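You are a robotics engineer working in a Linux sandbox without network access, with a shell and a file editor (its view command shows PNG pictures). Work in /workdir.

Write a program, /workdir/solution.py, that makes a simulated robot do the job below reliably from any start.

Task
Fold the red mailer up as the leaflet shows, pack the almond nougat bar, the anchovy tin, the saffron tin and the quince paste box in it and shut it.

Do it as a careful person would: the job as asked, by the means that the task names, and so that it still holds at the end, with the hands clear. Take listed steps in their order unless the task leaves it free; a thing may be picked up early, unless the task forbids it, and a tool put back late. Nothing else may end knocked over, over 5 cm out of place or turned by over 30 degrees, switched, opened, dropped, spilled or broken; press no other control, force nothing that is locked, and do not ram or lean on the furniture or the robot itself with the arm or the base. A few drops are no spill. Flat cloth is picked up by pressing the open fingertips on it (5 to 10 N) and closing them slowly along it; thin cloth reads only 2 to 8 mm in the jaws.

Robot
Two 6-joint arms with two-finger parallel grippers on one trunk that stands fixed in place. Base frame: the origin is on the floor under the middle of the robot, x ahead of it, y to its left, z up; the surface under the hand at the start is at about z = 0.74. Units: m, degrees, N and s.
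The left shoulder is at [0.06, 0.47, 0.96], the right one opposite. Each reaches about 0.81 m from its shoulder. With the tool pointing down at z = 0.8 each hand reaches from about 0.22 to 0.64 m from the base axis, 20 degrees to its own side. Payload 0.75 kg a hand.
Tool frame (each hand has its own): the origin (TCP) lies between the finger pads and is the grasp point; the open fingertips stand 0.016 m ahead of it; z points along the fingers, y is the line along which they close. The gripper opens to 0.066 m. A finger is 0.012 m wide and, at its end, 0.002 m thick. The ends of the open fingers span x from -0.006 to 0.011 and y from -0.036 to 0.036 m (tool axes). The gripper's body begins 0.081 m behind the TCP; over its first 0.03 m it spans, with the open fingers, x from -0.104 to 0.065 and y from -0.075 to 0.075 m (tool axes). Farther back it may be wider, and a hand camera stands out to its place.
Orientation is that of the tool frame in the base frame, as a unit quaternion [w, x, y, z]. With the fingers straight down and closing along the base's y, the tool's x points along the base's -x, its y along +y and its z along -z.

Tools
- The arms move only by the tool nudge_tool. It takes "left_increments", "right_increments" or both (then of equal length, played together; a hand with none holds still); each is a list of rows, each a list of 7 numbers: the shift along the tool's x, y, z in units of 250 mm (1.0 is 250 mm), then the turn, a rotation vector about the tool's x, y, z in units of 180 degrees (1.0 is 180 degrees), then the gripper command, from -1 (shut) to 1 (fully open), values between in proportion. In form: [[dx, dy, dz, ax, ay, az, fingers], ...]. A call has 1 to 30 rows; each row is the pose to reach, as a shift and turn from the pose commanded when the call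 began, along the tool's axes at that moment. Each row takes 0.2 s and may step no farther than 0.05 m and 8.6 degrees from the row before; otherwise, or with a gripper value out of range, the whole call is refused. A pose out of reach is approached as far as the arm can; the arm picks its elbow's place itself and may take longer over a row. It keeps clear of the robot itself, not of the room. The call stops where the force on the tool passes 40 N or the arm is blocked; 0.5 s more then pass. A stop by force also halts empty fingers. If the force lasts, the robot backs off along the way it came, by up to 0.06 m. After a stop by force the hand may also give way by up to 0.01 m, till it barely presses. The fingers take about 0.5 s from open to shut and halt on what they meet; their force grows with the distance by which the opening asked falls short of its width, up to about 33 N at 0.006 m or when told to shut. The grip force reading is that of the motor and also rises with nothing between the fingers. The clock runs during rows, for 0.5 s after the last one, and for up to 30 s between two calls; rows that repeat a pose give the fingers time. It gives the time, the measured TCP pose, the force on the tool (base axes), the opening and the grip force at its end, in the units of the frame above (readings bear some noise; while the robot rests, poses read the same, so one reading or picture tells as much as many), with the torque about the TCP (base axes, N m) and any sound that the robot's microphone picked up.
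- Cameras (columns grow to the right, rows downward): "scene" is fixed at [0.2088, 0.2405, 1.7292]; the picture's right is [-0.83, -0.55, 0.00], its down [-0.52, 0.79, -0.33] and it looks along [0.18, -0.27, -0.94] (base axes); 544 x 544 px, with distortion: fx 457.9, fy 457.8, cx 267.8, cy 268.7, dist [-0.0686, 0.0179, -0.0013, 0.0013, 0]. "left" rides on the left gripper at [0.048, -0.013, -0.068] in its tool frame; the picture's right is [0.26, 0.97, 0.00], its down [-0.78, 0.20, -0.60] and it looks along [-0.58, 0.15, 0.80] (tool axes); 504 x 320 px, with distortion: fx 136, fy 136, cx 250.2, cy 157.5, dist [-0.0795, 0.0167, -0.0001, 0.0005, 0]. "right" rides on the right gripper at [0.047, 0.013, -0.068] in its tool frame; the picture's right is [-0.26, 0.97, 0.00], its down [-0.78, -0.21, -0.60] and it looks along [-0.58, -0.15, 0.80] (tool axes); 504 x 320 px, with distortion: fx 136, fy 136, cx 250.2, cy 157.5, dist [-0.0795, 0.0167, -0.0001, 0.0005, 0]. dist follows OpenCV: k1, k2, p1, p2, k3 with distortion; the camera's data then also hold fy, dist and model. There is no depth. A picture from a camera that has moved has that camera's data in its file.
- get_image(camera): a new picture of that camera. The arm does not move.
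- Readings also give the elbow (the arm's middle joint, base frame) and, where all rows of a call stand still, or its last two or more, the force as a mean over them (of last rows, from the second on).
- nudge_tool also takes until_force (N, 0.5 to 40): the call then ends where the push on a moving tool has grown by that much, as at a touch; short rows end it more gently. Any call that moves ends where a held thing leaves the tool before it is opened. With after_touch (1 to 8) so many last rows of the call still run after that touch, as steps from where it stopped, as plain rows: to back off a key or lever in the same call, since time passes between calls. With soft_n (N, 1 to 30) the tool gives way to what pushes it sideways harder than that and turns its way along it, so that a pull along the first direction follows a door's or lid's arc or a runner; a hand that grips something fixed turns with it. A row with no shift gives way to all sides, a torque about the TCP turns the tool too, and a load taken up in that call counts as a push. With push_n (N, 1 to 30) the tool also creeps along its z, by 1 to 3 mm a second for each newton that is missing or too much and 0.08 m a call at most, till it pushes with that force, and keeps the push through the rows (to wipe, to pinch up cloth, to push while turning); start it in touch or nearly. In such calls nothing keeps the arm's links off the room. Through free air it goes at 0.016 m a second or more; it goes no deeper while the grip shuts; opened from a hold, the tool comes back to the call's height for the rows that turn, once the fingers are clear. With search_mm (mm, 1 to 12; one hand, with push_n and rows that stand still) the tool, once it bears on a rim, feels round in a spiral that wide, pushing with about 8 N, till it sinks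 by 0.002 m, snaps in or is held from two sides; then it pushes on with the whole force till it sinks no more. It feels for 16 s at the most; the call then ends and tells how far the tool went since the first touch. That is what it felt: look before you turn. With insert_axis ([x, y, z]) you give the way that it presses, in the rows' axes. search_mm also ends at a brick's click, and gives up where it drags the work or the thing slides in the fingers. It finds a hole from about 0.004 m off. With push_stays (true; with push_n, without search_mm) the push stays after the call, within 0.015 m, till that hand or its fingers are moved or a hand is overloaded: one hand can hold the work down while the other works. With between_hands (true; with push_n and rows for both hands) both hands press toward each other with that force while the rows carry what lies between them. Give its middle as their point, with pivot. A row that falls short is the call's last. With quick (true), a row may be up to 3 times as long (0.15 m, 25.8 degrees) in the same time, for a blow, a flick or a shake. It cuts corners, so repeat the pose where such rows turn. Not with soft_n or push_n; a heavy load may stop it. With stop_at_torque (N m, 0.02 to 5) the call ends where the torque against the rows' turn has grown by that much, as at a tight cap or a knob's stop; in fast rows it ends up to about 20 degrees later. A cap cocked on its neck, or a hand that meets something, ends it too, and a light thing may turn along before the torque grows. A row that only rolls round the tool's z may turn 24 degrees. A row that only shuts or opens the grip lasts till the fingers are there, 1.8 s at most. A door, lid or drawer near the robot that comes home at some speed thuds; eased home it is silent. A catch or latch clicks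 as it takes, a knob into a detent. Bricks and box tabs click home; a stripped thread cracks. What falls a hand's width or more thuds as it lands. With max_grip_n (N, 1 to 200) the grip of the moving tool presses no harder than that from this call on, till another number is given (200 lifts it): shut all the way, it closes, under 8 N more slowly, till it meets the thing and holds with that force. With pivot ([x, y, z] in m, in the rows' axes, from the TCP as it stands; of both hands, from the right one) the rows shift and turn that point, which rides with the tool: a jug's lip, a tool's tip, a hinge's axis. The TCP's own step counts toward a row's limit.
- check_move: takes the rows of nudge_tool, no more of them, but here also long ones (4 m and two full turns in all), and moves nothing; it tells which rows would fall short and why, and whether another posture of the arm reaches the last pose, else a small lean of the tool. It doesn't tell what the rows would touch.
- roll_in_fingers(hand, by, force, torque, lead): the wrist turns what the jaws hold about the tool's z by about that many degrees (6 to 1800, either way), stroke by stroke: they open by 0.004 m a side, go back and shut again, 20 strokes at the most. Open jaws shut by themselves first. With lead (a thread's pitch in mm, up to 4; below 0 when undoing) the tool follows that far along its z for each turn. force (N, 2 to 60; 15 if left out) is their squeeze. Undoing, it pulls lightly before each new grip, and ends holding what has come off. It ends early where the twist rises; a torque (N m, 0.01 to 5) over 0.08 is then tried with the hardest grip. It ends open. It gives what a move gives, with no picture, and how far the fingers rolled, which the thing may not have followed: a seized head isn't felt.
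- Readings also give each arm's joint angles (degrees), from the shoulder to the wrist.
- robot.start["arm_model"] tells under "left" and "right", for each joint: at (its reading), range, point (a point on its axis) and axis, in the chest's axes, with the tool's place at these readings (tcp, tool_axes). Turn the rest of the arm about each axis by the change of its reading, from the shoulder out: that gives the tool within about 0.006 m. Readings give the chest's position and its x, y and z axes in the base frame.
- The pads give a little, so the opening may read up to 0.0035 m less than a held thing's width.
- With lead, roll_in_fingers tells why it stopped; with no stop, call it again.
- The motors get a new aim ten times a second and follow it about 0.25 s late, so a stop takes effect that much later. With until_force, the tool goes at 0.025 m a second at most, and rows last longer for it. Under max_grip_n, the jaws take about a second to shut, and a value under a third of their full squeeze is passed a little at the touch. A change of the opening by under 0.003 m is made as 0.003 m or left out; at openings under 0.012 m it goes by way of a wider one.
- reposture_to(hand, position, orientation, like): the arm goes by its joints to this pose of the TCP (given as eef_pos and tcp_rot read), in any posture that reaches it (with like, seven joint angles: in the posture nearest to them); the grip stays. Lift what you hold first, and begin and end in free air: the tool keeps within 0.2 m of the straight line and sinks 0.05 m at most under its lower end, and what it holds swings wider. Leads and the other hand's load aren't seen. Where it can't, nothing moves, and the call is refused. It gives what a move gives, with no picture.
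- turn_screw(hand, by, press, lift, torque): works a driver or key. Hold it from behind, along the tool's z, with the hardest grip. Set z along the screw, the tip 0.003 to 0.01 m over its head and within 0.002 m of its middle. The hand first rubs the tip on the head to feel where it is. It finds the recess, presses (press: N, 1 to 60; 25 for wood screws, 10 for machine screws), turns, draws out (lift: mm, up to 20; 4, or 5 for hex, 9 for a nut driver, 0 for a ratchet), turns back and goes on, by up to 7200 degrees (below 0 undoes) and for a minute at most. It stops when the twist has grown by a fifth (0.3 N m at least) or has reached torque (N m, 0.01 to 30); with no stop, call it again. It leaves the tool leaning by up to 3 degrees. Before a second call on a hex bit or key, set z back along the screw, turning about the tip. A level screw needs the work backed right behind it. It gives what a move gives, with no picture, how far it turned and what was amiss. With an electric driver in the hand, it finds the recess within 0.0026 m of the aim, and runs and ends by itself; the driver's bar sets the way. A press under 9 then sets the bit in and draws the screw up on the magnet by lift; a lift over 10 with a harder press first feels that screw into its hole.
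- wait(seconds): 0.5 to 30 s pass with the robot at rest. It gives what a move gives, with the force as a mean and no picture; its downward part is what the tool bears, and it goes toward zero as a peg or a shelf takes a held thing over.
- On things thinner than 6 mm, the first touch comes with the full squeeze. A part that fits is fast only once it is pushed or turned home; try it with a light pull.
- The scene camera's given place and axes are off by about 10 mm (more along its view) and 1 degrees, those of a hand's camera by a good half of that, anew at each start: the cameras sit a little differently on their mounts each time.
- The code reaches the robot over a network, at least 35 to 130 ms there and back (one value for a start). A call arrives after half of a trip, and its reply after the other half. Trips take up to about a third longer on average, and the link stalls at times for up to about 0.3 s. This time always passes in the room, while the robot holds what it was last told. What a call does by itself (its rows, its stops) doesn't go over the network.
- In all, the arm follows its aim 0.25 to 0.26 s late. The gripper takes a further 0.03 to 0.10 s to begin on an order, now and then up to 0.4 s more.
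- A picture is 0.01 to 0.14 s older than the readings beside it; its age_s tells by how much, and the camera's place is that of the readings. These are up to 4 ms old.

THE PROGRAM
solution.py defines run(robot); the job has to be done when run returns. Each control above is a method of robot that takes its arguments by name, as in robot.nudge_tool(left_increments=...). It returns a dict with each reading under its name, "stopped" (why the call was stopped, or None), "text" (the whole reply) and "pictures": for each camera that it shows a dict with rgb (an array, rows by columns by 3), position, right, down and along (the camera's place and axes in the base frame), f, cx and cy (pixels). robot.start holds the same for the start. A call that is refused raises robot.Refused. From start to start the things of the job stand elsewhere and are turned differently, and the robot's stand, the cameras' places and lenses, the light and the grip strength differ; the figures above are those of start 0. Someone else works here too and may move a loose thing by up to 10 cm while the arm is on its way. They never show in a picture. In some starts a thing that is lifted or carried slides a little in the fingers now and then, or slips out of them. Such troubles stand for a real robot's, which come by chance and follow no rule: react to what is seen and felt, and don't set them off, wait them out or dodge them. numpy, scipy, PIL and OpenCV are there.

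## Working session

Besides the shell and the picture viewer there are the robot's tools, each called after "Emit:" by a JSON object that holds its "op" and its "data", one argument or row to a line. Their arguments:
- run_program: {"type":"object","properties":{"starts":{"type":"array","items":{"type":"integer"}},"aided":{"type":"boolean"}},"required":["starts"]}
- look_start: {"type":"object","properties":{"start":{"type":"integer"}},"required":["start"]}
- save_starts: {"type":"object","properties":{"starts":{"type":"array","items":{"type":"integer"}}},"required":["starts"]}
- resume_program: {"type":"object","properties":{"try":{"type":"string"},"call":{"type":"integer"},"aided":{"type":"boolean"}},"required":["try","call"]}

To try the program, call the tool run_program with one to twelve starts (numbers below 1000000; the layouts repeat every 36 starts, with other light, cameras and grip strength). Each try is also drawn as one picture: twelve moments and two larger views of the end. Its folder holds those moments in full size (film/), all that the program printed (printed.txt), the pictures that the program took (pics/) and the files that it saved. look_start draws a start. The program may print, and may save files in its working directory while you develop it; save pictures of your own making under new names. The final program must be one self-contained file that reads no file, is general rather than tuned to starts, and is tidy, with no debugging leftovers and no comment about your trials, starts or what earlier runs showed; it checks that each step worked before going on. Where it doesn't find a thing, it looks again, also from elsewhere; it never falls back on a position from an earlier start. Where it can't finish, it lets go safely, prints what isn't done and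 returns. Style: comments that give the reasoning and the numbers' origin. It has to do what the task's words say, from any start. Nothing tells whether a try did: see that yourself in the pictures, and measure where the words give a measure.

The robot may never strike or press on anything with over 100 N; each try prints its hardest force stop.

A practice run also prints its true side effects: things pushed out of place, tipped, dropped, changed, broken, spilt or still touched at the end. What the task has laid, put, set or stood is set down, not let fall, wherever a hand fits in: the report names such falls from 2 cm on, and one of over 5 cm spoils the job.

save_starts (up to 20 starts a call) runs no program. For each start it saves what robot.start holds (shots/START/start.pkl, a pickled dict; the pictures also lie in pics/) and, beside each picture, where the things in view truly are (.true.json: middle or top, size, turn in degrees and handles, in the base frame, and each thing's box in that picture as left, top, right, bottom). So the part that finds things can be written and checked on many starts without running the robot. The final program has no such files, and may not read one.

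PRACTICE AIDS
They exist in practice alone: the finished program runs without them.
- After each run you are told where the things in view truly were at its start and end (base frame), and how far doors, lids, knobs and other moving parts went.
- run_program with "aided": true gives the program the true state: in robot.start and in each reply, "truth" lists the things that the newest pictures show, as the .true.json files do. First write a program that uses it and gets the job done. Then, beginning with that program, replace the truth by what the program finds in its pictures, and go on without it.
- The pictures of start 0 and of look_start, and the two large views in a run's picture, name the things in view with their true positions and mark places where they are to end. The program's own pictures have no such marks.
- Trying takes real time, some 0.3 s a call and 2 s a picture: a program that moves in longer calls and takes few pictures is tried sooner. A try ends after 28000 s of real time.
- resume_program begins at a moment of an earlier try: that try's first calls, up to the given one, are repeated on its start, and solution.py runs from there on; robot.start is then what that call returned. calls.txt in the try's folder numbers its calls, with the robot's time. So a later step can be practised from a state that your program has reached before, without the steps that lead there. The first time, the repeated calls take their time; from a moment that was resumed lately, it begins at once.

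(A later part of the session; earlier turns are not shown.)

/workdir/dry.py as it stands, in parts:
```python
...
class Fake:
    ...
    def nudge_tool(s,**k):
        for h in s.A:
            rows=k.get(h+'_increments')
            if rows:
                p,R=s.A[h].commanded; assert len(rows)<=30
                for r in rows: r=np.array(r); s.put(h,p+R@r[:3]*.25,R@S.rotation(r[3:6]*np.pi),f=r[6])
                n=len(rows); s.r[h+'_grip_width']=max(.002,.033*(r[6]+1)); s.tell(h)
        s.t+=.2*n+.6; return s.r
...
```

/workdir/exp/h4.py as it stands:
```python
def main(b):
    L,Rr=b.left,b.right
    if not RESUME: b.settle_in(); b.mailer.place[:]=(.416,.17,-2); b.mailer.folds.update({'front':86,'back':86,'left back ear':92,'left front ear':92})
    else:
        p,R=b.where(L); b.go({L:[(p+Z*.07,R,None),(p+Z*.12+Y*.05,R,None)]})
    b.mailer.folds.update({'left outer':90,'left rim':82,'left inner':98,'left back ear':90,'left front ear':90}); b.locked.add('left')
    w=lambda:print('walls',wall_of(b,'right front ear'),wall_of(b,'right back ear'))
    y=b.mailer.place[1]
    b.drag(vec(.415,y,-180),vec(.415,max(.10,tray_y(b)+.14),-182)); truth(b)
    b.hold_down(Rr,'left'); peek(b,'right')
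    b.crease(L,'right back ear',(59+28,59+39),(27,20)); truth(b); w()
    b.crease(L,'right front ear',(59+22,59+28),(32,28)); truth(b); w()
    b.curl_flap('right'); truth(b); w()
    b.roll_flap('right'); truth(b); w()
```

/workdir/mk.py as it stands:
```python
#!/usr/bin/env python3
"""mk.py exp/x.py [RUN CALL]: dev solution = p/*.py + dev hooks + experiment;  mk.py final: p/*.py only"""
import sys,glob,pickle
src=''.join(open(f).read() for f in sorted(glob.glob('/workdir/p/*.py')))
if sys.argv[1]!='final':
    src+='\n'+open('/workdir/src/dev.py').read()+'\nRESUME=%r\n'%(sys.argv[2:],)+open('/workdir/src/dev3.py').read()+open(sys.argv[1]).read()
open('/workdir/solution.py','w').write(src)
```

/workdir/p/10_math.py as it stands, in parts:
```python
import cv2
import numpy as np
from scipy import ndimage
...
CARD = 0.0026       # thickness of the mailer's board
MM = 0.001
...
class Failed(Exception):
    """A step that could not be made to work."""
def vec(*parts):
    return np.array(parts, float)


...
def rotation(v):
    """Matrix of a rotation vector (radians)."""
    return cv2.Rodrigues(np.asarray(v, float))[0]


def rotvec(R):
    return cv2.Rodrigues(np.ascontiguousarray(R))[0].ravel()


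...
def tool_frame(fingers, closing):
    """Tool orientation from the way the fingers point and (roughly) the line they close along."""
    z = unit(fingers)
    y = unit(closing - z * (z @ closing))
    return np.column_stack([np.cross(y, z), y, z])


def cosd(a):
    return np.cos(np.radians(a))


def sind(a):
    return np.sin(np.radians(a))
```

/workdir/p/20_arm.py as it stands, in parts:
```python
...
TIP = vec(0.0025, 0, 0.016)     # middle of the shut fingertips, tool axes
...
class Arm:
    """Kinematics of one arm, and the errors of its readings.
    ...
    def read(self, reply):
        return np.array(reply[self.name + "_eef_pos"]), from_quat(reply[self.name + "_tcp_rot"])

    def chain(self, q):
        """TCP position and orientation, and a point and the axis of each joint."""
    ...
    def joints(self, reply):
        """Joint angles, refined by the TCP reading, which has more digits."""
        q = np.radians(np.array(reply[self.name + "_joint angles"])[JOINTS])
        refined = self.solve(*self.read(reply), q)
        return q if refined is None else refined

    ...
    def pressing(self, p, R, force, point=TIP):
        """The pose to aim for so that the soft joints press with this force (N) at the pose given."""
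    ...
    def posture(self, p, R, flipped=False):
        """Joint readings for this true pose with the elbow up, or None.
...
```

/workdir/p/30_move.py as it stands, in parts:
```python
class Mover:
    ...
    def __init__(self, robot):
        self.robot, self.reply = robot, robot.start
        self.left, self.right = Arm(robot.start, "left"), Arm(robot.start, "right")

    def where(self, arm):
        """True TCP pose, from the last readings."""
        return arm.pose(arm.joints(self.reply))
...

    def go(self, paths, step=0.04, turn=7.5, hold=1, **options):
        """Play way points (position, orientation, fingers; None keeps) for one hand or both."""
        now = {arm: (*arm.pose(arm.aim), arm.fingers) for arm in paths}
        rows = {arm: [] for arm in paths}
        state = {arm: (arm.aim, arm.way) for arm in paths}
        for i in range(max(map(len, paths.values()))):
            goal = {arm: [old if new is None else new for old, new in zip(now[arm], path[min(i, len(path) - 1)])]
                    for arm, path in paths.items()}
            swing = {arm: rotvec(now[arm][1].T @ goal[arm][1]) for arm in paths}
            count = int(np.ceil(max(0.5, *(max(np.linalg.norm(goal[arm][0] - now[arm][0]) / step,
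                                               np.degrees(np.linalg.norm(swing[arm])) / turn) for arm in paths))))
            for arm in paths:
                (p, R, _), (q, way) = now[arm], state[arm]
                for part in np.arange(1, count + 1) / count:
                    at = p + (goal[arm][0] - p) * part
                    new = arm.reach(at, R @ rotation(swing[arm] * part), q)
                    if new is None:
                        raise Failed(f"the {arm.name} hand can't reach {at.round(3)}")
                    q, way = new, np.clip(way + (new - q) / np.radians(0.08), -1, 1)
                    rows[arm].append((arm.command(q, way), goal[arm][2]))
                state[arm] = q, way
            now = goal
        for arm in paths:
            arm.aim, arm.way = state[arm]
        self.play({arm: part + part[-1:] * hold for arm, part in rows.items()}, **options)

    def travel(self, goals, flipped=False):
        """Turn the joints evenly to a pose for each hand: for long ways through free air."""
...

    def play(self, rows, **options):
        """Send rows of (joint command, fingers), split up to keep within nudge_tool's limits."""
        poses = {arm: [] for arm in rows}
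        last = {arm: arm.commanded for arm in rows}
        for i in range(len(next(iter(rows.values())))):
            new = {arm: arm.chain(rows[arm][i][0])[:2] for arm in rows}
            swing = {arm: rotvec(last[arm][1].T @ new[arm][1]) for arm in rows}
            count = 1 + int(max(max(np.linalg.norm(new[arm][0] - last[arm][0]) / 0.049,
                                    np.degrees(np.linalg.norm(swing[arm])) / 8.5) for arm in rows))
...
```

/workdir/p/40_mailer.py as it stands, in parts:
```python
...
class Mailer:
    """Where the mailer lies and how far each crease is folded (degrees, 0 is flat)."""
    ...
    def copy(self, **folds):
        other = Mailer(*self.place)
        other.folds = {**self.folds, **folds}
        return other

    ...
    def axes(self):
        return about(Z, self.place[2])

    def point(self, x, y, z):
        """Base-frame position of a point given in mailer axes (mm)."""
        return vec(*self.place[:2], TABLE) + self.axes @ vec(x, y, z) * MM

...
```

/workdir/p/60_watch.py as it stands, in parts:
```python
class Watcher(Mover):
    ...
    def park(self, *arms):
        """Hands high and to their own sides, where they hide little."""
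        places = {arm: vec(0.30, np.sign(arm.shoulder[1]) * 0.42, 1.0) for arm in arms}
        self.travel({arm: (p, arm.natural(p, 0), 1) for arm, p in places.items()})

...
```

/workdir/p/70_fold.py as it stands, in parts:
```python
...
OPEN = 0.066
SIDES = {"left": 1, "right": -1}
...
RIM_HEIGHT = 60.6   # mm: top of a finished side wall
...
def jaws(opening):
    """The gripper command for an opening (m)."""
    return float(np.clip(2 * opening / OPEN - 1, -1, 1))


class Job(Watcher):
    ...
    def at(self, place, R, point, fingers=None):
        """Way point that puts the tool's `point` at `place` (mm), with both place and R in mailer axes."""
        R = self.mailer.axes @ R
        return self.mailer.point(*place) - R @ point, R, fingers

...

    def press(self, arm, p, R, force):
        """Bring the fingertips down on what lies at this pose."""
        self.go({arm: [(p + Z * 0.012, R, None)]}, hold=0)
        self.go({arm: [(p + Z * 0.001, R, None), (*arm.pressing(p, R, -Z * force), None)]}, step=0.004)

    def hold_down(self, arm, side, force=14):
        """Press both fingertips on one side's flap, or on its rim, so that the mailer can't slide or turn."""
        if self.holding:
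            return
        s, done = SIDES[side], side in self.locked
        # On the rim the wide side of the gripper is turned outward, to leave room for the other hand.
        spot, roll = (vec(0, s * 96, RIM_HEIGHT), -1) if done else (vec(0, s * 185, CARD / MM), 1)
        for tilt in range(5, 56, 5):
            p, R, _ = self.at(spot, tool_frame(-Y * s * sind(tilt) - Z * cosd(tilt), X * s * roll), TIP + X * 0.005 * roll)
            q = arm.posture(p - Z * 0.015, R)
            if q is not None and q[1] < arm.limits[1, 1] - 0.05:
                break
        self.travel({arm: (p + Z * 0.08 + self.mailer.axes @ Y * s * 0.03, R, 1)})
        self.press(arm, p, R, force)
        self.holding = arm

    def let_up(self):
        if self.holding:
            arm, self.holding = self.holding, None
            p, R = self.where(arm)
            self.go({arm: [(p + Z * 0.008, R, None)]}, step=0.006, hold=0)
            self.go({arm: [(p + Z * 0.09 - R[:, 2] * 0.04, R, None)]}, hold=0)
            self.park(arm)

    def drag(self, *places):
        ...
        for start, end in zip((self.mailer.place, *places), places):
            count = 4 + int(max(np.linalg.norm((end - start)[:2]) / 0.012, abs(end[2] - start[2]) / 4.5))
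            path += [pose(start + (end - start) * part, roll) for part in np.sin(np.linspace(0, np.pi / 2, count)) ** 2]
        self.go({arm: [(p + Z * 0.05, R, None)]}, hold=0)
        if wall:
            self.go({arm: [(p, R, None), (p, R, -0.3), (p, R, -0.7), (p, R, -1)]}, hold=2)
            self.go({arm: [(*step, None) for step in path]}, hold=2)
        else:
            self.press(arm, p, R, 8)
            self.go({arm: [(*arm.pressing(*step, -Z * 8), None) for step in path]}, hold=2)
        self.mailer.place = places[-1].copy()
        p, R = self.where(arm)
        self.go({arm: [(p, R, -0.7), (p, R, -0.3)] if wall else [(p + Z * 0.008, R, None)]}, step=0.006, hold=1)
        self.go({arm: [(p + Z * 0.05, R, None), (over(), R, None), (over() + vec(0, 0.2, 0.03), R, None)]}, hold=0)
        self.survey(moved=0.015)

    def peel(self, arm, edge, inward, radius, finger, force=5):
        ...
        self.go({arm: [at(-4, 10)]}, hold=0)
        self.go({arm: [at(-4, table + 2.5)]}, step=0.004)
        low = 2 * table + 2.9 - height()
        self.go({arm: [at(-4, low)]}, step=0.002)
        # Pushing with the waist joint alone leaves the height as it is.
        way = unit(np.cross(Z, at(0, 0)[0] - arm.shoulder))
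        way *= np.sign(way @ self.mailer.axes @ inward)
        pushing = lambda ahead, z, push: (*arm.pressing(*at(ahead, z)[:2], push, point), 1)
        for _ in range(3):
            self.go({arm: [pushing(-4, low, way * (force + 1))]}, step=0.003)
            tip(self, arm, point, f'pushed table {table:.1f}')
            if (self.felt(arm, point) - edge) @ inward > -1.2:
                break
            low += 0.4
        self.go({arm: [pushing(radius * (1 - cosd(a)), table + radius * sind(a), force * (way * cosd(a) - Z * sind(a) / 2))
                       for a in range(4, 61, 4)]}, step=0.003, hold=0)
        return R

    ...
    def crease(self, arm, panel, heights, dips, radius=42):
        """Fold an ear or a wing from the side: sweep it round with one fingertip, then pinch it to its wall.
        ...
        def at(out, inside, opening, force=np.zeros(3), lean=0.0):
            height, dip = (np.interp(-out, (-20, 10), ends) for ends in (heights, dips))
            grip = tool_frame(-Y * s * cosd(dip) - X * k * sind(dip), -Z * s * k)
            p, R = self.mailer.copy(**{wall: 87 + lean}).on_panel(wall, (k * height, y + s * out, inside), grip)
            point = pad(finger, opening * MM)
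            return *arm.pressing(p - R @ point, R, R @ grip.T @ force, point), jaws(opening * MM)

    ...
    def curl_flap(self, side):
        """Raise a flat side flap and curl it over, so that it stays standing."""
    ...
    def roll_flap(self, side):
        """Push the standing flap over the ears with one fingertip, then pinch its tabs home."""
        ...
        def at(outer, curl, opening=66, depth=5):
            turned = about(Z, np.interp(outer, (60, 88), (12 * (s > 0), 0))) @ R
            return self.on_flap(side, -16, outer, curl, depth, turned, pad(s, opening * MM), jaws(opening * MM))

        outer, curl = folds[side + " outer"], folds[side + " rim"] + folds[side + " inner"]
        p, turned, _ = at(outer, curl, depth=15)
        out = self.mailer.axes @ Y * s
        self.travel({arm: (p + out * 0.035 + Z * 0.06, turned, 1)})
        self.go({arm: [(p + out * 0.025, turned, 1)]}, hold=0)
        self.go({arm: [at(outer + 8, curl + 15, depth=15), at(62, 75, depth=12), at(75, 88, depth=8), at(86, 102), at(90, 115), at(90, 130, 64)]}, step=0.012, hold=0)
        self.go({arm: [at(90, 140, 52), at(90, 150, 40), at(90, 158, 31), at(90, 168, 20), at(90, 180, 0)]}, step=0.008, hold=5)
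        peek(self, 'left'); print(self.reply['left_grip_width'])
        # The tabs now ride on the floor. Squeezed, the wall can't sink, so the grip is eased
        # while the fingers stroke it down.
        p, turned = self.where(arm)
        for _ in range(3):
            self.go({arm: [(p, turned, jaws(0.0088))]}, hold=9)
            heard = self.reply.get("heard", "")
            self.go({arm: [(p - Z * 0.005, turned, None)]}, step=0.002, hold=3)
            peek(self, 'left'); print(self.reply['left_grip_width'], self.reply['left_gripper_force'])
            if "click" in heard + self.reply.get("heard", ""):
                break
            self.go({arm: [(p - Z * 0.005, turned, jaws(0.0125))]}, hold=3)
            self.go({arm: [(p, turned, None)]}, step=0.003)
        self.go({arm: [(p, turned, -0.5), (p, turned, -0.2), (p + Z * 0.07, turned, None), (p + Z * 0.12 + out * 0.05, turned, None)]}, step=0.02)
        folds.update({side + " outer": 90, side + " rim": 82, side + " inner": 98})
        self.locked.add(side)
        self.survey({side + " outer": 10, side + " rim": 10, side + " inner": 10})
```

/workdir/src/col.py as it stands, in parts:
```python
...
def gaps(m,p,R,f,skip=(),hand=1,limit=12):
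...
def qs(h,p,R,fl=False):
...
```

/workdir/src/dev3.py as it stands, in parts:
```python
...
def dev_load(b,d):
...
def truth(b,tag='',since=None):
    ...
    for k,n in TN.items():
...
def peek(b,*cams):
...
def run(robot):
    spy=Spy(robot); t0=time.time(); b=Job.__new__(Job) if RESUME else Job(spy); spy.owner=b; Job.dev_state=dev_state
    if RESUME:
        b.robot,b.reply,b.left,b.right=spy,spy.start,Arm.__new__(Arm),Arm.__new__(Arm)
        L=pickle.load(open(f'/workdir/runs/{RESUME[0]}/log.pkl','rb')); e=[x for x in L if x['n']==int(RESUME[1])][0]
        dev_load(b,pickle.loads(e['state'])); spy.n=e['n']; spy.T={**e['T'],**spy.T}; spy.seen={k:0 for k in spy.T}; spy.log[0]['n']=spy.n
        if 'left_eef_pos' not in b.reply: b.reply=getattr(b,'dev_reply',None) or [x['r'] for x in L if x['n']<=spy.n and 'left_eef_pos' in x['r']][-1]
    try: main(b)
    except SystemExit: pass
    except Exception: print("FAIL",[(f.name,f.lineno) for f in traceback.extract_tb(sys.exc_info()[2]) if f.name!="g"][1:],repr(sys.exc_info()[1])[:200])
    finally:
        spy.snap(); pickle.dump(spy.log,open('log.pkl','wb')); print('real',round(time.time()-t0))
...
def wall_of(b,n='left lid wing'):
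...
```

```bash
cd /workdir && cat src/col.py && ls runs | tail -8 && ls runs/035_start0 runs/035_start0/film && tail -30 runs/035_start0/printed.txt
```

```text
# offline clearance of the gripper against the mailer's panels (mm)
def _box(x,y,z,d=6):
    g=np.stack(np.meshgrid(*[np.linspace(a,b,max(2,int(abs(b-a)/d)+1)) for a,b in(x,y,z)],indexing='ij'),-1)
    m=np.ones(g.shape[:3],bool); m[1:-1,1:-1,1:-1]=False; return g[m]
def parts(f,hand=1):
    g=33*(1+f)/2; P={}
    for s in(1,-1):
        pts=[]
        for z in np.arange(16,-70,-3.):
            k=min(1,(16-z)/55); pts.append(_box((-2.5-23.5*k,7.5+22.5*k),(s*g,s*(g+2+26*k)),(z,z),4))
        P['f+' if s>0 else 'f-']=np.vstack(pts)
    P['rail']=_box((-25,25),(-76,76),(-75,-100)); P['cube']=_box((25,65),(-13*hand-12,-13*hand+12),(-66,-95))
    P['wrist']=_box((-30,30),(-40,40),(-94,-210)); P['d405']=np.vstack([_box((-104,-55),(-25,25),(-81,-135)),_box((-60,0),(-15,15),(-110,-150))])
    return P
_D=[ndimage.distance_transform_edt(np.pad(PANEL_MAP[::4,::4]!=i+1,100,constant_values=True)) for i in range(len(NAMES))]
def gaps(m,p,R,f,skip=(),hand=1,limit=12):
    out={}; Rs,ts=m.frames()[:2]
    for k,pts in parts(f,hand).items():
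        W=pts*MM@R.T+p; z=(W[:,2].min()-TABLE)/MM
        if z<limit: out[k,'table']=z
        for i,n in enumerate(NAMES):
            if (k[0]=='f' and n in skip): continue
            Lc=(W-ts[i])@Rs[i]/MM; c=np.round(Lc[:,:2]-GRID_ORIGIN+100).astype(int).clip(0,np.array(_D[i].shape)-1); d2=_D[i][c[:,0],c[:,1]]
            d=np.hypot(d2,Lc[:,2]).min()-1.3; ins=Lc[d2==0,2]
            if len(ins) and ins.min()<0<ins.max(): d=-min(-ins.min(),ins.max())-1.3
            if d<limit and not(abs(Rs[i][2,2])>.999 and ts[i][2]<TABLE+.003): out[k,short(n)]=d
    return ' '.join(f'{a}/{b}:{v:.0f}' for (a,b),v in out.items())
ARM={h:Arm(pickle.load(open('/workdir/shots/0/start.pkl','rb')),h) for h in('left','right')}
def qs(h,p,R,fl=False):
    q=ARM[h].posture(p,R,fl); return None if q is None else np.degrees(q).round().astype(int).tolist()
def minx(p,R,f=1): W=np.vstack(list(parts(f).values()))*MM@R.T+p; W=W[W[:,2]<.87]; return round(W[:,0].min(),3)
028_start0
029_start0
030_start0
031_start0
032_start0
033_start0
034_start0
035_start0
runs/035_start0:
calls.txt
film
film.png
log.pkl
pics
printed.txt
solution.py

runs/035_start0/film:
00_362s.png
01_362s.png
02_362s.png
03_382s.png
04_382s.png
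05_382s.png
06_382s.png
07_382s.png
08_382s.png
09_390s.png
10_390s.png
11_390s.png
#163 peek: box [0.408, 0.171, 0.742] yaw -1 tilt 0 est [ 0.413  0.17  -1.858] LFE 90/89, LBE 90/92, LO 90/43, LR 71/24, LI 109/10, RFE -8/-8, RBE -12/-14
#163 8.5 w 0.0084 g 19.4 at [-14.2  90.9  13.8] aim [-13.7  90.5  13.5] F [ 5. -4. -5.]
#165 peek: box [0.408, 0.171, 0.742] yaw -1 tilt 0 est [ 0.413  0.17  -1.858] LFE 90/89, LBE 90/92, LO 90/43, LR 80/24, LI 100/10, RFE -8/-8, RBE -12/-14
#165 down w 0.0093 g 3.0 at [-14.2  90.9  10.2] aim [-13.7  90.1   8.5] F [-5.  2.  6.]
#167 peek: box [0.408, 0.171, 0.743] yaw -1 tilt 1 est [ 0.413  0.17  -1.858] LFE 90/89, LBE 90/92, LO 90/43, LR 80/24, LI 99/10, RFE -8/-8, RBE -12/-14
#167 12.5 w 0.0123 g 0.2 at [-15.6  89.4  12.6] aim [-13.7  88.6  13.5] F [ 3. -2. -7.]
NOTE 168 {'heard': 'click, click'}
#169 peek: box [0.408, 0.171, 0.743] yaw -1 tilt 1 est [ 0.413  0.17  -1.858] LFE 90/89, LBE 90/92, LO 90/43, LR 80/24, LI 100/10, RFE -8/-8, RBE -12/-14
#169 9.2 w 0.0093 g 1.8 at [-15.6  90.4  13. ] aim [-13.7  90.1  13.5] F [ 2. -2. -6.]
#171 peek: box [0.408, 0.171, 0.742] yaw -2 tilt 0 est [ 0.413  0.17  -1.858] LFE 90/89, LBE 90/92, LO 90/43, LR 80/24, LI 100/10, RFE -8/-8, RBE -12/-14
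#171 down w 0.0093 g 1.7 at [-15.3  90.8   8.8] aim [-13.7  90.1   8.5] F [-2.  1.  6.]
#173 peek: box [0.408, 0.171, 0.742] yaw -2 tilt 0 est [ 0.413  0.17  -1.858] LFE 90/89, LBE 90/92, LO 90/43, LR 80/24, LI 99/10, RFE -8/-8, RBE -12/-14
#173 let go w 0.0333 g 0.2 at [-15.3  79.7  11.6] aim [-13.6  78.1  13.5] F [ 3. -2. -6.]
real 52
```

View /workdir/start0/pics/000_scene.png

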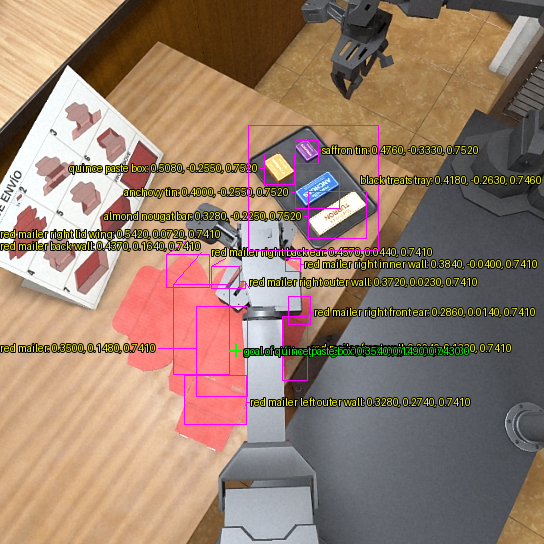

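```bash
cd /workdir && cat > /tmp/t1.py <<'E'
exec(open('/workdir/src/a2.py').read())
m=Mailer(.415,.12,-182).copy(front=86,back=86,**{'left outer':90,'left rim':82,'left inner':98,'left back ear':90,'left front ear':90})
for x in(-15,-22,-28):
  for tilt in(5,15,25,35):
    s,roll=1,-1
    R=m.axes@tool_frame(-Y*s*sind(tilt)-Z*cosd(tilt),X*s*roll); p=m.point(x,96,60.6)-R@(TIP+X*.005*roll)
    print(x,tilt,qs('right',p,R),gaps(m,p,R,jaws(.046),hand=-1,limit=25))
E
python3 /tmp/t1.py
```

```text
-15 5 None f+/front:21 f+/LFE:4 f+/LO:2 f+/LR:-0 f+/LI:-0 f-/LFE:21 f-/LBE:13 f-/LO:2 f-/LR:-0 f-/LI:-0 rail/lid:7 rail/tuck:9 rail/LW:7
-15 15 [50, 55, 49, 10, 64, 139] f+/front:21 f+/LFE:4 f+/LO:2 f+/LR:-0 f+/LI:1 f-/LFE:21 f-/LBE:13 f-/LO:2 f-/LR:-0 f-/LI:1 rail/lid:10 rail/tuck:18 rail/LW:7
-15 25 [48, 49, 63, 21, 50, 129] f+/front:20 f+/LFE:4 f+/LO:2 f+/LR:-0 f+/LI:1 f-/LFE:21 f-/LBE:13 f-/LO:2 f-/LR:-0 f-/LI:1 rail/lid:24 rail/LW:7
-15 35 [46, 46, 73, 37, 40, 113] f+/front:21 f+/LFE:4 f+/LO:2 f+/LR:-0 f+/LI:2 f-/LFE:21 f-/LBE:13 f-/LO:2 f-/LR:-0 f-/LI:2 rail/LW:7
-22 5 None f+/front:14 f+/LFE:4 f+/LO:2 f+/LR:-0 f+/LI:-0 f-/LFE:18 f-/LBE:16 f-/LO:2 f-/LR:-0 f-/LI:-0 rail/lid:14 rail/tuck:16 rail/LW:14
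-22 15 [50, 57, 46, 10, 66, 139] f+/front:14 f+/LFE:4 f+/LO:2 f+/LR:-0 f+/LI:1 f-/LFE:18 f-/LBE:16 f-/LO:2 f-/LR:-0 f-/LI:1 rail/lid:16 rail/tuck:22 rail/LW:14
-22 25 [48, 50, 61, 21, 51, 129] f+/front:14 f+/LFE:4 f+/LO:2 f+/LR:-0 f+/LI:1 f-/LFE:18 f-/LBE:16 f-/LO:2 f-/LR:-0 f-/LI:1 rail/LW:14
-22 35 [45, 47, 71, 37, 41, 113] f+/front:14 f+/LFE:4 f+/LO:2 f+/LR:-0 f+/LI:2 f-/LFE:18 f-/LBE:16 f-/LO:2 f-/LR:-0 f-/LI:2 rail/LW:14
-28 5 None f+/front:9 f+/LFE:4 f+/LO:2 f+/LR:-0 f+/LI:-0 f-/LFE:15 f-/LBE:19 f-/LO:2 f-/LR:-0 f-/LI:-0 rail/lid:20 rail/tuck:22 rail/LW:20
-28 15 [49, 58, 44, 10, 67, 138] f+/front:9 f+/LFE:4 f+/LO:2 f+/LR:-0 f+/LI:1 f-/LFE:15 f-/LBE:19 f-/LO:2 f-/LR:-0 f-/LI:1 rail/lid:22 rail/LW:20
-28 25 [47, 51, 59, 21, 52, 129] f+/front:9 f+/LFE:4 f+/LO:2 f+/LR:-0 f+/LI:1 f-/LFE:15 f-/LBE:19 f-/LO:2 f-/LR:-0 f-/LI:1 rail/LW:20
-28 35 [45, 48, 70, 37, 41, 113] f+/front:9 f+/LFE:4 f+/LO:2 f+/LR:-0 f+/LI:2 f-/LFE:15 f-/LBE:19 f-/LO:2 f-/LR:-0 f-/LI:2 rail/LW:20
```

```bash
cd /workdir && python3 - <<'E'
s=open('p/70_fold.py').read()
old=s[s.index("    def press(self"):s.index("    def let_up(self)")]
new='''    def press(self, arm, p, R, force):
        """Bring the fingertips down on what lies at this pose, and press with this force."""
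        self.go({arm: [(p + Z * 0.012, R, None)]}, hold=0)
        self.go({arm: [(p + Z * 0.001, R, None), (*arm.pressing(p, R, force * Z / 2), None), (*arm.pressing(p, R, force), None)]},
                step=0.004)

    def hold_down(self, arm, side):
        """Press both fingertips on one side's flap, or on its rim, so that the mailer can't slide or turn."""
        if self.holding:
            return
        s, done = SIDES[side], side in self.locked
        out = self.mailer.axes @ Y * s
        if done:
            # The hand keeps away from the lid, and its wide side is turned outward to leave room for
            # the other hand. The rim is right over the floor's edge, so the push is a little inward.
            spot, roll, least, opening, force = vec(-22, s * 96, RIM_HEIGHT), -1, 20, 0.046, -14 * Z - 3 * out
        else:
            spot, roll, least, opening, force = vec(0, s * 185, CARD / MM), 1, 5, OPEN, -14 * Z
        for tilt in range(least, 56, 5):
            p, R, _ = self.at(spot, tool_frame(-Y * s * sind(tilt) - Z * cosd(tilt), X * s * roll), TIP + X * 0.003 * roll)
            q = arm.posture(p - Z * 0.015, R)
            if q is not None and q[1] < arm.limits[1, 1] - 0.05:
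                break
        self.travel({arm: (p + Z * 0.08 + out * 0.03, R, jaws(opening))})
        self.press(arm, p, R, force)
        self.holding = arm

'''
s=s.replace(old,new).replace("self.press(arm, p, R, 8)","self.press(arm, p, R, -Z * 8)")
open('p/70_fold.py','w').write(s)
E
python3 mk.py exp/h4.py && python3 dry.py -g 0 2>&1 | cut -c1-200 | head -70
```

```text
  ['park:614'] left [12, -21, 122, 0, 78, 0] 
  ['park:614'] right [12, -21, 122, 0, 78, 0] 
  ['drag:830'] left [11, -6, 124, 0, 61, 100] 
  ['drag:831'] left [46, 18, 99, -1, 61, 135] 
  ['drag:838'] left [45, 23, 104, -2, 52, 134] 
  ['drag:840'] left [45, 29, 105, -2, 44, 135] f+/front:-6 f-/front:2
  ['drag:841'] left [33, 39, 84, 2, 56, -20] f+/front:-8 f-/front:2 d405/LW:-25 d405/lid:-55 d405/tuck:-57 rail/LW:-34 f+/lid:-26 rail/lid:-59 wrist/lid:-34 wrist/tuck:-32 wrist/LW:-1 f+/back:-8 f-/li
  ['drag:841'] left [42, 55, 53, 1, 72, -50] f+/back:-13 f+/lid:-29 f-/back:-5 f-/lid:-7 rail/lid:-77 wrist/lid:-42 wrist/tuck:-40 d405/lid:-29 d405/tuck:-31 d405/RW:-27 cube/lid:1 f+/RW:-3 f-/RW:-3 w
  ['drag:847'] left [42, 53, 52, 1, 72, -50] f-/front:-2
  ['drag:848'] left [22, 21, 87, 1, 71, -71] 
  ['drag:849', 'survey:775'] left [24, 22, 92, 0, 66, -93] 
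  ['hold_down:801'] right [45, 38, 65, 16, 61, 132] 
  ['hold_down:802', 'press:780'] right [47, 47, 61, 16, 56, 132] 
  ['hold_down:802', 'press:781'] right [49, 51, 63, 16, 55, 131] f+/LR:-22 f+/LI:-7 f-/LO:-12 f-/LR:-20 f-/LI:-5 f+/LFE:-10 f+/LO:-13 f-/LBE:-7 rail/LW:-4
  ['crease:949'] *left [-5, 19, 139, -105, -67, 19] 
  ['crease:949'] left [-5, 19, 139, -105, -67, 19] 
  ['crease:950'] left [8, 36, 135, -87, -62, 5] 
  ['crease:951'] left [15, 40, 124, -84, -65, 13] f+/RBE:-6
  ['crease:953'] left [16, 42, 120, -84, -67, 22] f-/back:1 f-/lid:2 f-/RBE:-16 f-/RW:-11 d405/RW:3
None
  ['crease:957'] left [13, 41, 118, -89, -67, 26] f-/back:0 f-/lid:4 f-/RBE:-14 f-/RW:-12
None
  ['crease:959'] left [1, 37, 125, -97, -64, 15] f-/back:0 f-/RBE:0 f-/RW:0
  ['crease:961', 'survey:775'] left [9, 15, 115, -136, -50, -89] 
  ['crease:961', 'survey:775'] left [11, 12, 114, -142, -48, -104] 
walls None None
  ['crease:949'] left [1, 36, 93, -122, -69, 28] 
  ['crease:949'] left [-1, 41, 88, -117, -73, 57] 
  ['crease:950'] left [6, 51, 86, -111, -65, 51] 
  ['crease:951'] left [13, 46, 98, -101, -62, 43] f-/RFE:-2
  ['crease:953'] left [14, 44, 101, -94, -59, 34] f+/front:-4 f+/RFE:-4
None
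  ['crease:957'] left [13, 43, 105, -94, -58, 29] f+/front:-3 f+/RFE:-3
None
  ['crease:959'] left [3, 43, 102, -110, -65, 41] 
  ['crease:961', 'survey:775'] left [9, 19, 111, -134, -52, -68] 
  ['crease:961', 'survey:775'] left [11, 12, 115, -142, -48, -104] 
walls None None
  ['curl_flap:973', 'peel:856'] *left [9, 15, 101, 20, 62, -3] 
  ['curl_flap:973', 'peel:856'] left [9, 15, 101, 20, 62, -3] 
  ['curl_flap:973', 'peel:857'] left [14, 26, 105, 24, 47, -5] 
  ['curl_flap:973', 'peel:861'] left [15, 31, 105, 27, 42, -7] 
  ['curl_flap:973', 'peel:862'] left [16, 33, 105, 28, 41, -8] 
  ['curl_flap:973', 'peel:864'] left [16, 30, 105, 27, 42, -6] 
  ['curl_flap:973', 'peel:865'] left [16, 32, 105, 27, 41, -7] 
  ['curl_flap:973', 'peel:867'] left [16, 33, 105, 28, 41, -8] 
  ['curl_flap:973', 'peel:873'] left [18, 33, 106, 28, 42, -7] 
  ['curl_flap:973', 'peel:878'] left [21, 25, 102, 24, 48, 3] 
  ['curl_flap:973', 'peel:878'] left [22, 25, 101, 24, 48, 3] 
  ['curl_flap:976'] left [30, 29, 92, 20, 52, 16] 
  ['curl_flap:977'] left [36, 33, 84, 19, 53, 23] 
  ['curl_flap:980'] left [22, 17, 95, 19, 61, 11] 
  ['curl_flap:982', 'survey:775'] left [24, 22, 91, 0, 66, -93] 
walls None None
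  ['roll_flap:996'] left [21, 14, 100, 0, 64, 19] 
  ['roll_flap:997'] left [23, 22, 103, 0, 55, 21] 
  ['roll_flap:998'] left [37, 37, 88, 0, 54, 35] f-/RI:-1 f+/RI:2
  ['roll_flap:999'] left [36, 37, 90, 0, 51, 34] f+/RFE:-9 f+/RO:5
0.002
  ['roll_flap:1005'] left [36, 35, 89, 0, 51, 34] f+/RFE:-2
  ['roll_flap:1007'] left [36, 37, 90, 0, 50, 34] f+/RFE:-5
0.008799999999999999 0.1
  ['roll_flap:1011'] left [36, 37, 90, 0, 50, 34] f+/RFE:-2
  ['roll_flap:1012'] left [36, 35, 89, 0, 51, 34] f+/RFE:-5
  ['roll_flap:1005'] left [36, 35, 89, 0, 51, 34] f+/RFE:-2
  ['roll_flap:1007'] left [36, 37, 90, 0, 50, 34] f+/RFE:-5
0.008799999999999999 0.1
  ['roll_flap:1011'] left [36, 37, 90, 0, 50, 34] f+/RFE:-2
  ['roll_flap:1012'] left [36, 35, 89, 0, 51, 34] f+/RFE:-5
  ['roll_flap:1005'] left [36, 35, 89, 0, 51, 34] f+/RFE:-2
```

```bash
cd /workdir && python3 mk.py exp/h4.py 035_start0 173
```

```text
(no output)
```

Emit:
{"op": "resume_program", "data": {
  "try": "035_start0",
  "call": 173,
  "aided": true
}}

```text
start 0: the program ran to its end; ended at 455 s after 26 calls; force stops 0; side effects: parcel back is still touched; parcel right back ear is still touched; parcel left roll is still touched; picture: runs/036_start0/film.png
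truly, at the start (base frame, m): red mailer middle [0.35, 0.148, 0.741], turned -80.0 degrees; almond nougat bar middle [0.328, -0.225, 0.752], turned 67.0 degrees; red mailer inside top [0.354, 0.149, 0.743], turned -80.0 degrees; anchovy tin middle [0.4, -0.255, 0.752], turned 67.0 degrees; saffron tin middle [0.476, -0.333, 0.752], turned 157.0 degrees; quince paste box middle [0.508, -0.255, 0.752], turned 157.0 degrees; red mailer right outer wall middle [0.372, 0.023, 0.741], turned to -0.0 degrees (shut 90.0, open 0.0); red mailer right front ear middle [0.286, 0.014, 0.741], turned to -0.0 degrees (shut 90.0, open 0.0); red mailer right wall top middle [0.378, -0.009, 0.741], turned to 0.0 degrees (shut 90.0, open 0.0); red mailer front wall middle [0.264, 0.133, 0.741], turned to 0.0 degrees (shut 90.0, open 0.0); red mailer right back ear middle [0.457, 0.044, 0.741], turned to 0.0 degrees (shut 90.0, open 0.0); red mailer right inner wall middle [0.384, -0.04, 0.741], turned to 0.0 degrees (shut 90.0, open 0.0); red mailer back wall middle [0.437, 0.164, 0.741], turned to -0.0 degrees (shut 90.0, open 0.0); black treats tray middle [0.418, -0.263, 0.746], turned 67.0 degrees; red mailer left outer wall middle [0.328, 0.274, 0.741], turned to -0.0 degrees (shut 90.0, open 0.0); red mailer right lid wing middle [0.542, 0.072, 0.741], turned to 0.0 degrees (shut 90.0, open 0.0)
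truly, at the end (base frame, m): red mailer middle [0.412, 0.104, 0.741], turned 87.0 degrees; almond nougat bar middle [0.328, -0.225, 0.752], turned 67.0 degrees; red mailer inside top [0.408, 0.105, 0.743], turned 87.0 degrees; anchovy tin middle [0.4, -0.255, 0.752], turned 67.0 degrees; saffron tin middle [0.476, -0.333, 0.752], turned 157.0 degrees; quince paste box middle [0.508, -0.255, 0.752], turned 157.0 degrees; red mailer right back ear middle [0.366, 0.177, 0.769], turned to 161.1 degrees (shut 90.0, open 0.0); red mailer left wall top middle [0.407, 0.01, 0.8], turned to 80.3 degrees (shut 90.0, open 0.0); red mailer left inner wall middle [0.407, 0.014, 0.772], turned to 98.9 degrees (shut 90.0, open 0.0); red mailer left outer wall middle [0.407, 0.006, 0.771], turned to 90.4 degrees (shut 90.0, open 0.0); red mailer right lid wing middle [0.361, 0.216, 0.858], turned to 0.1 degrees (shut 90.0, open 0.0); red mailer right outer wall middle [0.419, 0.232, 0.742], turned to 0.0 degrees (shut 90.0, open 0.0); red mailer left lid wing middle [0.349, -0.001, 0.858], turned to -0.3 degrees (shut 90.0, open 0.0); red mailer back wall middle [0.354, 0.108, 0.771], turned to 91.3 degrees (shut 90.0, open 0.0); red mailer right wall top middle [0.421, 0.264, 0.742], turned to -0.1 degrees (shut 90.0, open 0.0); red mailer lid middle [0.355, 0.107, 0.857], turned to -1.1 degrees (shut 90.0, open 0.0)
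truly, parts that move: red mailer right outer wall turns from 90 (shut) to 0 (open) degrees: -0 at the start, -0 to 0.6 on the way, 0 at the end; red mailer right front ear turns from 90 (shut) to 0 (open) degrees: -0 at the start, -8.4 to -0 on the way, -8.4 at the end; red mailer right wall top turns from 90 (shut) to 0 (open) degrees: 0 at the start, -0.3 to 0 on the way, -0.1 at the end; red mailer front wall turns from 90 (shut) to 0 (open) degrees: 0 at the start, 0 to 88.7 on the way, 88.7 at the end; red mailer right back ear turns from 90 (shut) to 0 (open) degrees: 0 at the start, -12.1 to 161.1 on the way, 161.1 at the end; red mailer right inner wall turns from 90 (shut) to 0 (open) degrees: 0 at the start, 0 to 0.3 on the way, 0.2 at the end; red mailer back wall turns from 90 (shut) to 0 (open) degrees: -0 at the start, -0 to 91.3 on the way, 91.3 at the end; red mailer left outer wall turns from 90 (shut) to 0 (open) degrees: -0 at the start, -0 to 90.4 on the way, 90.4 at the end
#190 : box [0.41, 0.105, 0.741] yaw 178 tilt 0 est [   0.416    0.103 -182.705] front 89/89, back 88/88, RFE -8/-9, RBE -12/-14
#194 peek: box [0.41, 0.105, 0.741] yaw 178 tilt 0 est [   0.416    0.103 -182.705] front 89/89, back 88/88, LO 90/88, LR 80/81, LI 99/97, RFE -8/-9
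STOP 199 stopped in row 8 (left hand): the held thing left the tool; 
NOTE 199 {'stopped in row 8 (left hand)': 'the held thing left the tool; the commanded pose is now the measured one'}
FAIL [('main', 1109), ('crease', 953), ('go', 240), ('play', 291)] Failed('stopped in row 8 (left hand): the held thing left the tool; the commanded pose is now the measured one')
real 258
```

```bash
cd /workdir && tail -12 runs/036_start0/calls.txt && cat runs/036_start0/printed.txt
```

```text
188 431.9 s nudge_tool
189 432.0 s get_image
190 432.1 s get_image
191 437.5 s nudge_tool
192 438.5 s nudge_tool
193 441.9 s nudge_tool
194 442.0 s get_image
195 445.7 s reposture_to
196 447.3 s nudge_tool
197 449.3 s nudge_tool
198 451.7 s nudge_tool
199 454.6 s nudge_tool
#190 : box [0.41, 0.105, 0.741] yaw 178 tilt 0 est [   0.416    0.103 -182.705] front 89/89, back 88/88, RFE -8/-9, RBE -12/-14
#194 peek: box [0.41, 0.105, 0.741] yaw 178 tilt 0 est [   0.416    0.103 -182.705] front 89/89, back 88/88, LO 90/88, LR 80/81, LI 99/97, RFE -8/-9
STOP 199 stopped in row 8 (left hand): the held thing left the tool; 
NOTE 199 {'stopped in row 8 (left hand)': 'the held thing left the tool; the commanded pose is now the measured one'}
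FAIL [('main', 1109), ('crease', 953), ('go', 240), ('play', 291)] Failed('stopped in row 8 (left hand): the held thing left the tool; the commanded pose is now the measured one')
real 258
```

View /workdir/runs/036_start0/film.png

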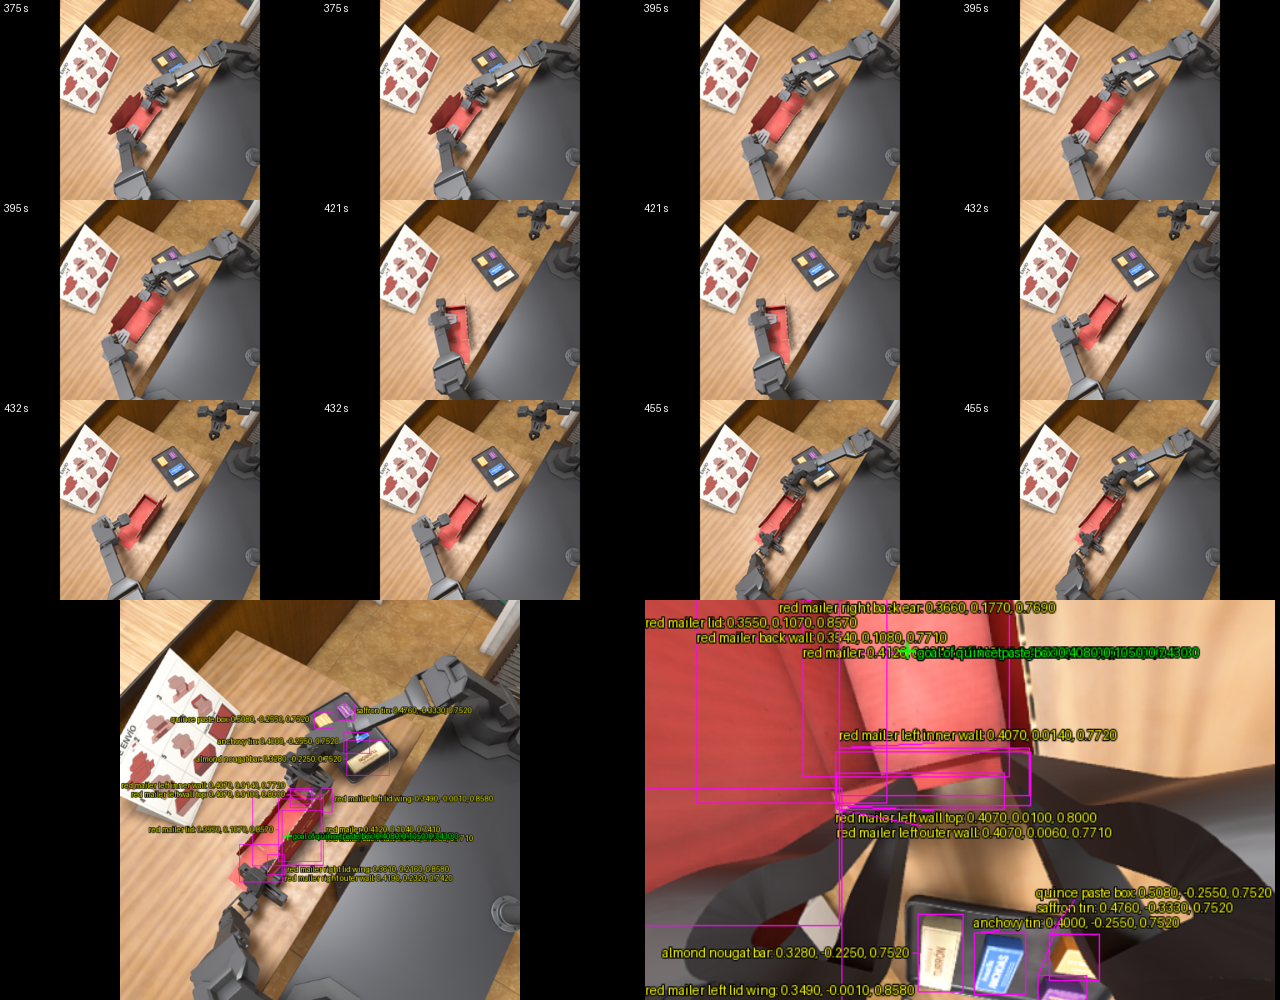

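```bash
cd /workdir && python3 - <<'E'
s=open('p/30_move.py').read()
old=s[s.index("    def play(self"):]
new='''    def play(self, rows):
        """Send rows of (joint command, fingers) in as many calls as nudge_tool's limits ask for."""
        poses = {arm: [(*arm.chain(q)[:2], fingers) for q, fingers in part] for arm, part in rows.items()}
        while any(poses.values()):
            poses = self.split_up(poses)
            # A row's turn is a rotation vector from the call's start, so it has to stay under 180 degrees.
            count = min(30, *map(len, poses.values()))
            while any(np.trace(arm.commanded[1].T @ R) < -0.85 for arm in rows for _, R, _ in poses[arm][:count]):
                count -= 1
            increments = {}
            for arm in rows:
                p0, R0 = arm.commanded
                increments[arm.name + "_increments"] = [
                    [float(v) for v in (*R0.T @ (p - p0) / 0.25, *rotvec(R0.T @ R) / np.pi, fingers)]
                    for p, R, fingers in poses[arm][:count]]
                arm.commanded, arm.fingers = poses[arm][count - 1][:2], poses[arm][count - 1][2]
            self.reply = self.robot.nudge_tool(**increments)
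            self.heard += self.reply.get("heard", "")
            stopped = self.reply["stopped"] or ""
            if stopped or "out of reach" in self.reply["text"]:
                for arm in rows:    # the robot now holds the pose where it stands
                    arm.commanded = arm.read(self.reply)
                # Card that slides on between the fingers is reported as lost, too. That is no reason to stop.
                row = re.search(r"row (\\d+)", stopped)
                if not row or "left the tool" not in stopped or self.carrying:
                    for arm in rows:
                        arm.aim, arm.way = arm.joints(self.reply), np.zeros(6)
                    raise Failed(stopped or "a pose was out of reach")
                count = max(1, min(int(row[1]), count) - 1)
            poses = {arm: part[count:] for arm, part in poses.items()}

    @staticmethod
    def split_up(poses):
        """Put in further rows where a step is longer than the 0.05 m and 8.6 degrees allowed."""
        out, last = {arm: [] for arm in poses}, {arm: arm.commanded for arm in poses}
        for row in zip(*poses.values()):
            new = dict(zip(poses, row))
            swing = {arm: rotvec(last[arm][1].T @ new[arm][1]) for arm in poses}
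            count = 1 + int(max(max(np.linalg.norm(new[arm][0] - last[arm][0]) / 0.049,
                                    np.degrees(np.linalg.norm(swing[arm])) / 8.5) for arm in poses))
            for arm in poses:
                p, R = last[arm][:2]
                out[arm] += [(p + (new[arm][0] - p) * part, R @ rotation(swing[arm] * part), new[arm][2])
                             for part in np.arange(1, count + 1) / count]
            last = new
        return out
'''
s=s.replace(old,new).replace("hold=1, **options):","hold=1):").replace("for arm, part in rows.items()}, **options)","for arm, part in rows.items()})")
s=s.replace('''Arm(robot.start, "right")
''','''Arm(robot.start, "right")
        self.heard = ""         # the sounds picked up so far
        self.carrying = False   # whether an item is in a hand
''')
open('p/30_move.py','w').write(s)
s=open('p/10_math.py').read().replace("import cv2\n","import re\n\nimport cv2\n",1); open('p/10_math.py','w').write(s)
s=open('p/70_fold.py').read()
s=s.replace('''        for _ in range(3):
            self.go({arm: [(p, turned, jaws(0.0088))]}, hold=9)
            heard = self.reply.get("heard", "")
''','''        for _ in range(3):
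            self.go({arm: [(p, turned, jaws(0.0088))]}, hold=9)
''').replace('''if "click" in heard + self.reply.get("heard", ""):''','''if "click" in self.heard:''').replace('''        self.go({arm: [(p + out * 0.025, turned, 1)]}, hold=0)
''','''        self.go({arm: [(p + out * 0.025, turned, 1)]}, hold=0)
        self.heard = ""
''')
open('p/70_fold.py','w').write(s)
s=open('src/dev3.py').read()
s=s.replace("        dev_load(b,pickle.loads(e['state']));","        b.heard,b.carrying='',False; dev_load(b,pickle.loads(e['state']));")
open('src/dev3.py','w').write(s)
E
cat > exp/h5.py <<'E'
def main(b):
    L,Rr=b.left,b.right
    w=lambda:print('walls',wall_of(b,'right front ear'),wall_of(b,'right back ear'))
    b.crease(L,'right back ear',(59+28,59+39),(27,20)); truth(b); w()
    b.crease(L,'right front ear',(59+22,59+28),(32,28)); truth(b); w()
    b.curl_flap('right'); truth(b); w()
    b.roll_flap('right'); truth(b); w()
    b.let_up(); b.park(L); peek(b,'scene')
E
python3 mk.py exp/h4.py && python3 dry.py 0 | tail -3; python3 mk.py exp/h5.py 036_start0 194
```

```text
walls None None
real 1
start 0 sim time 162
```

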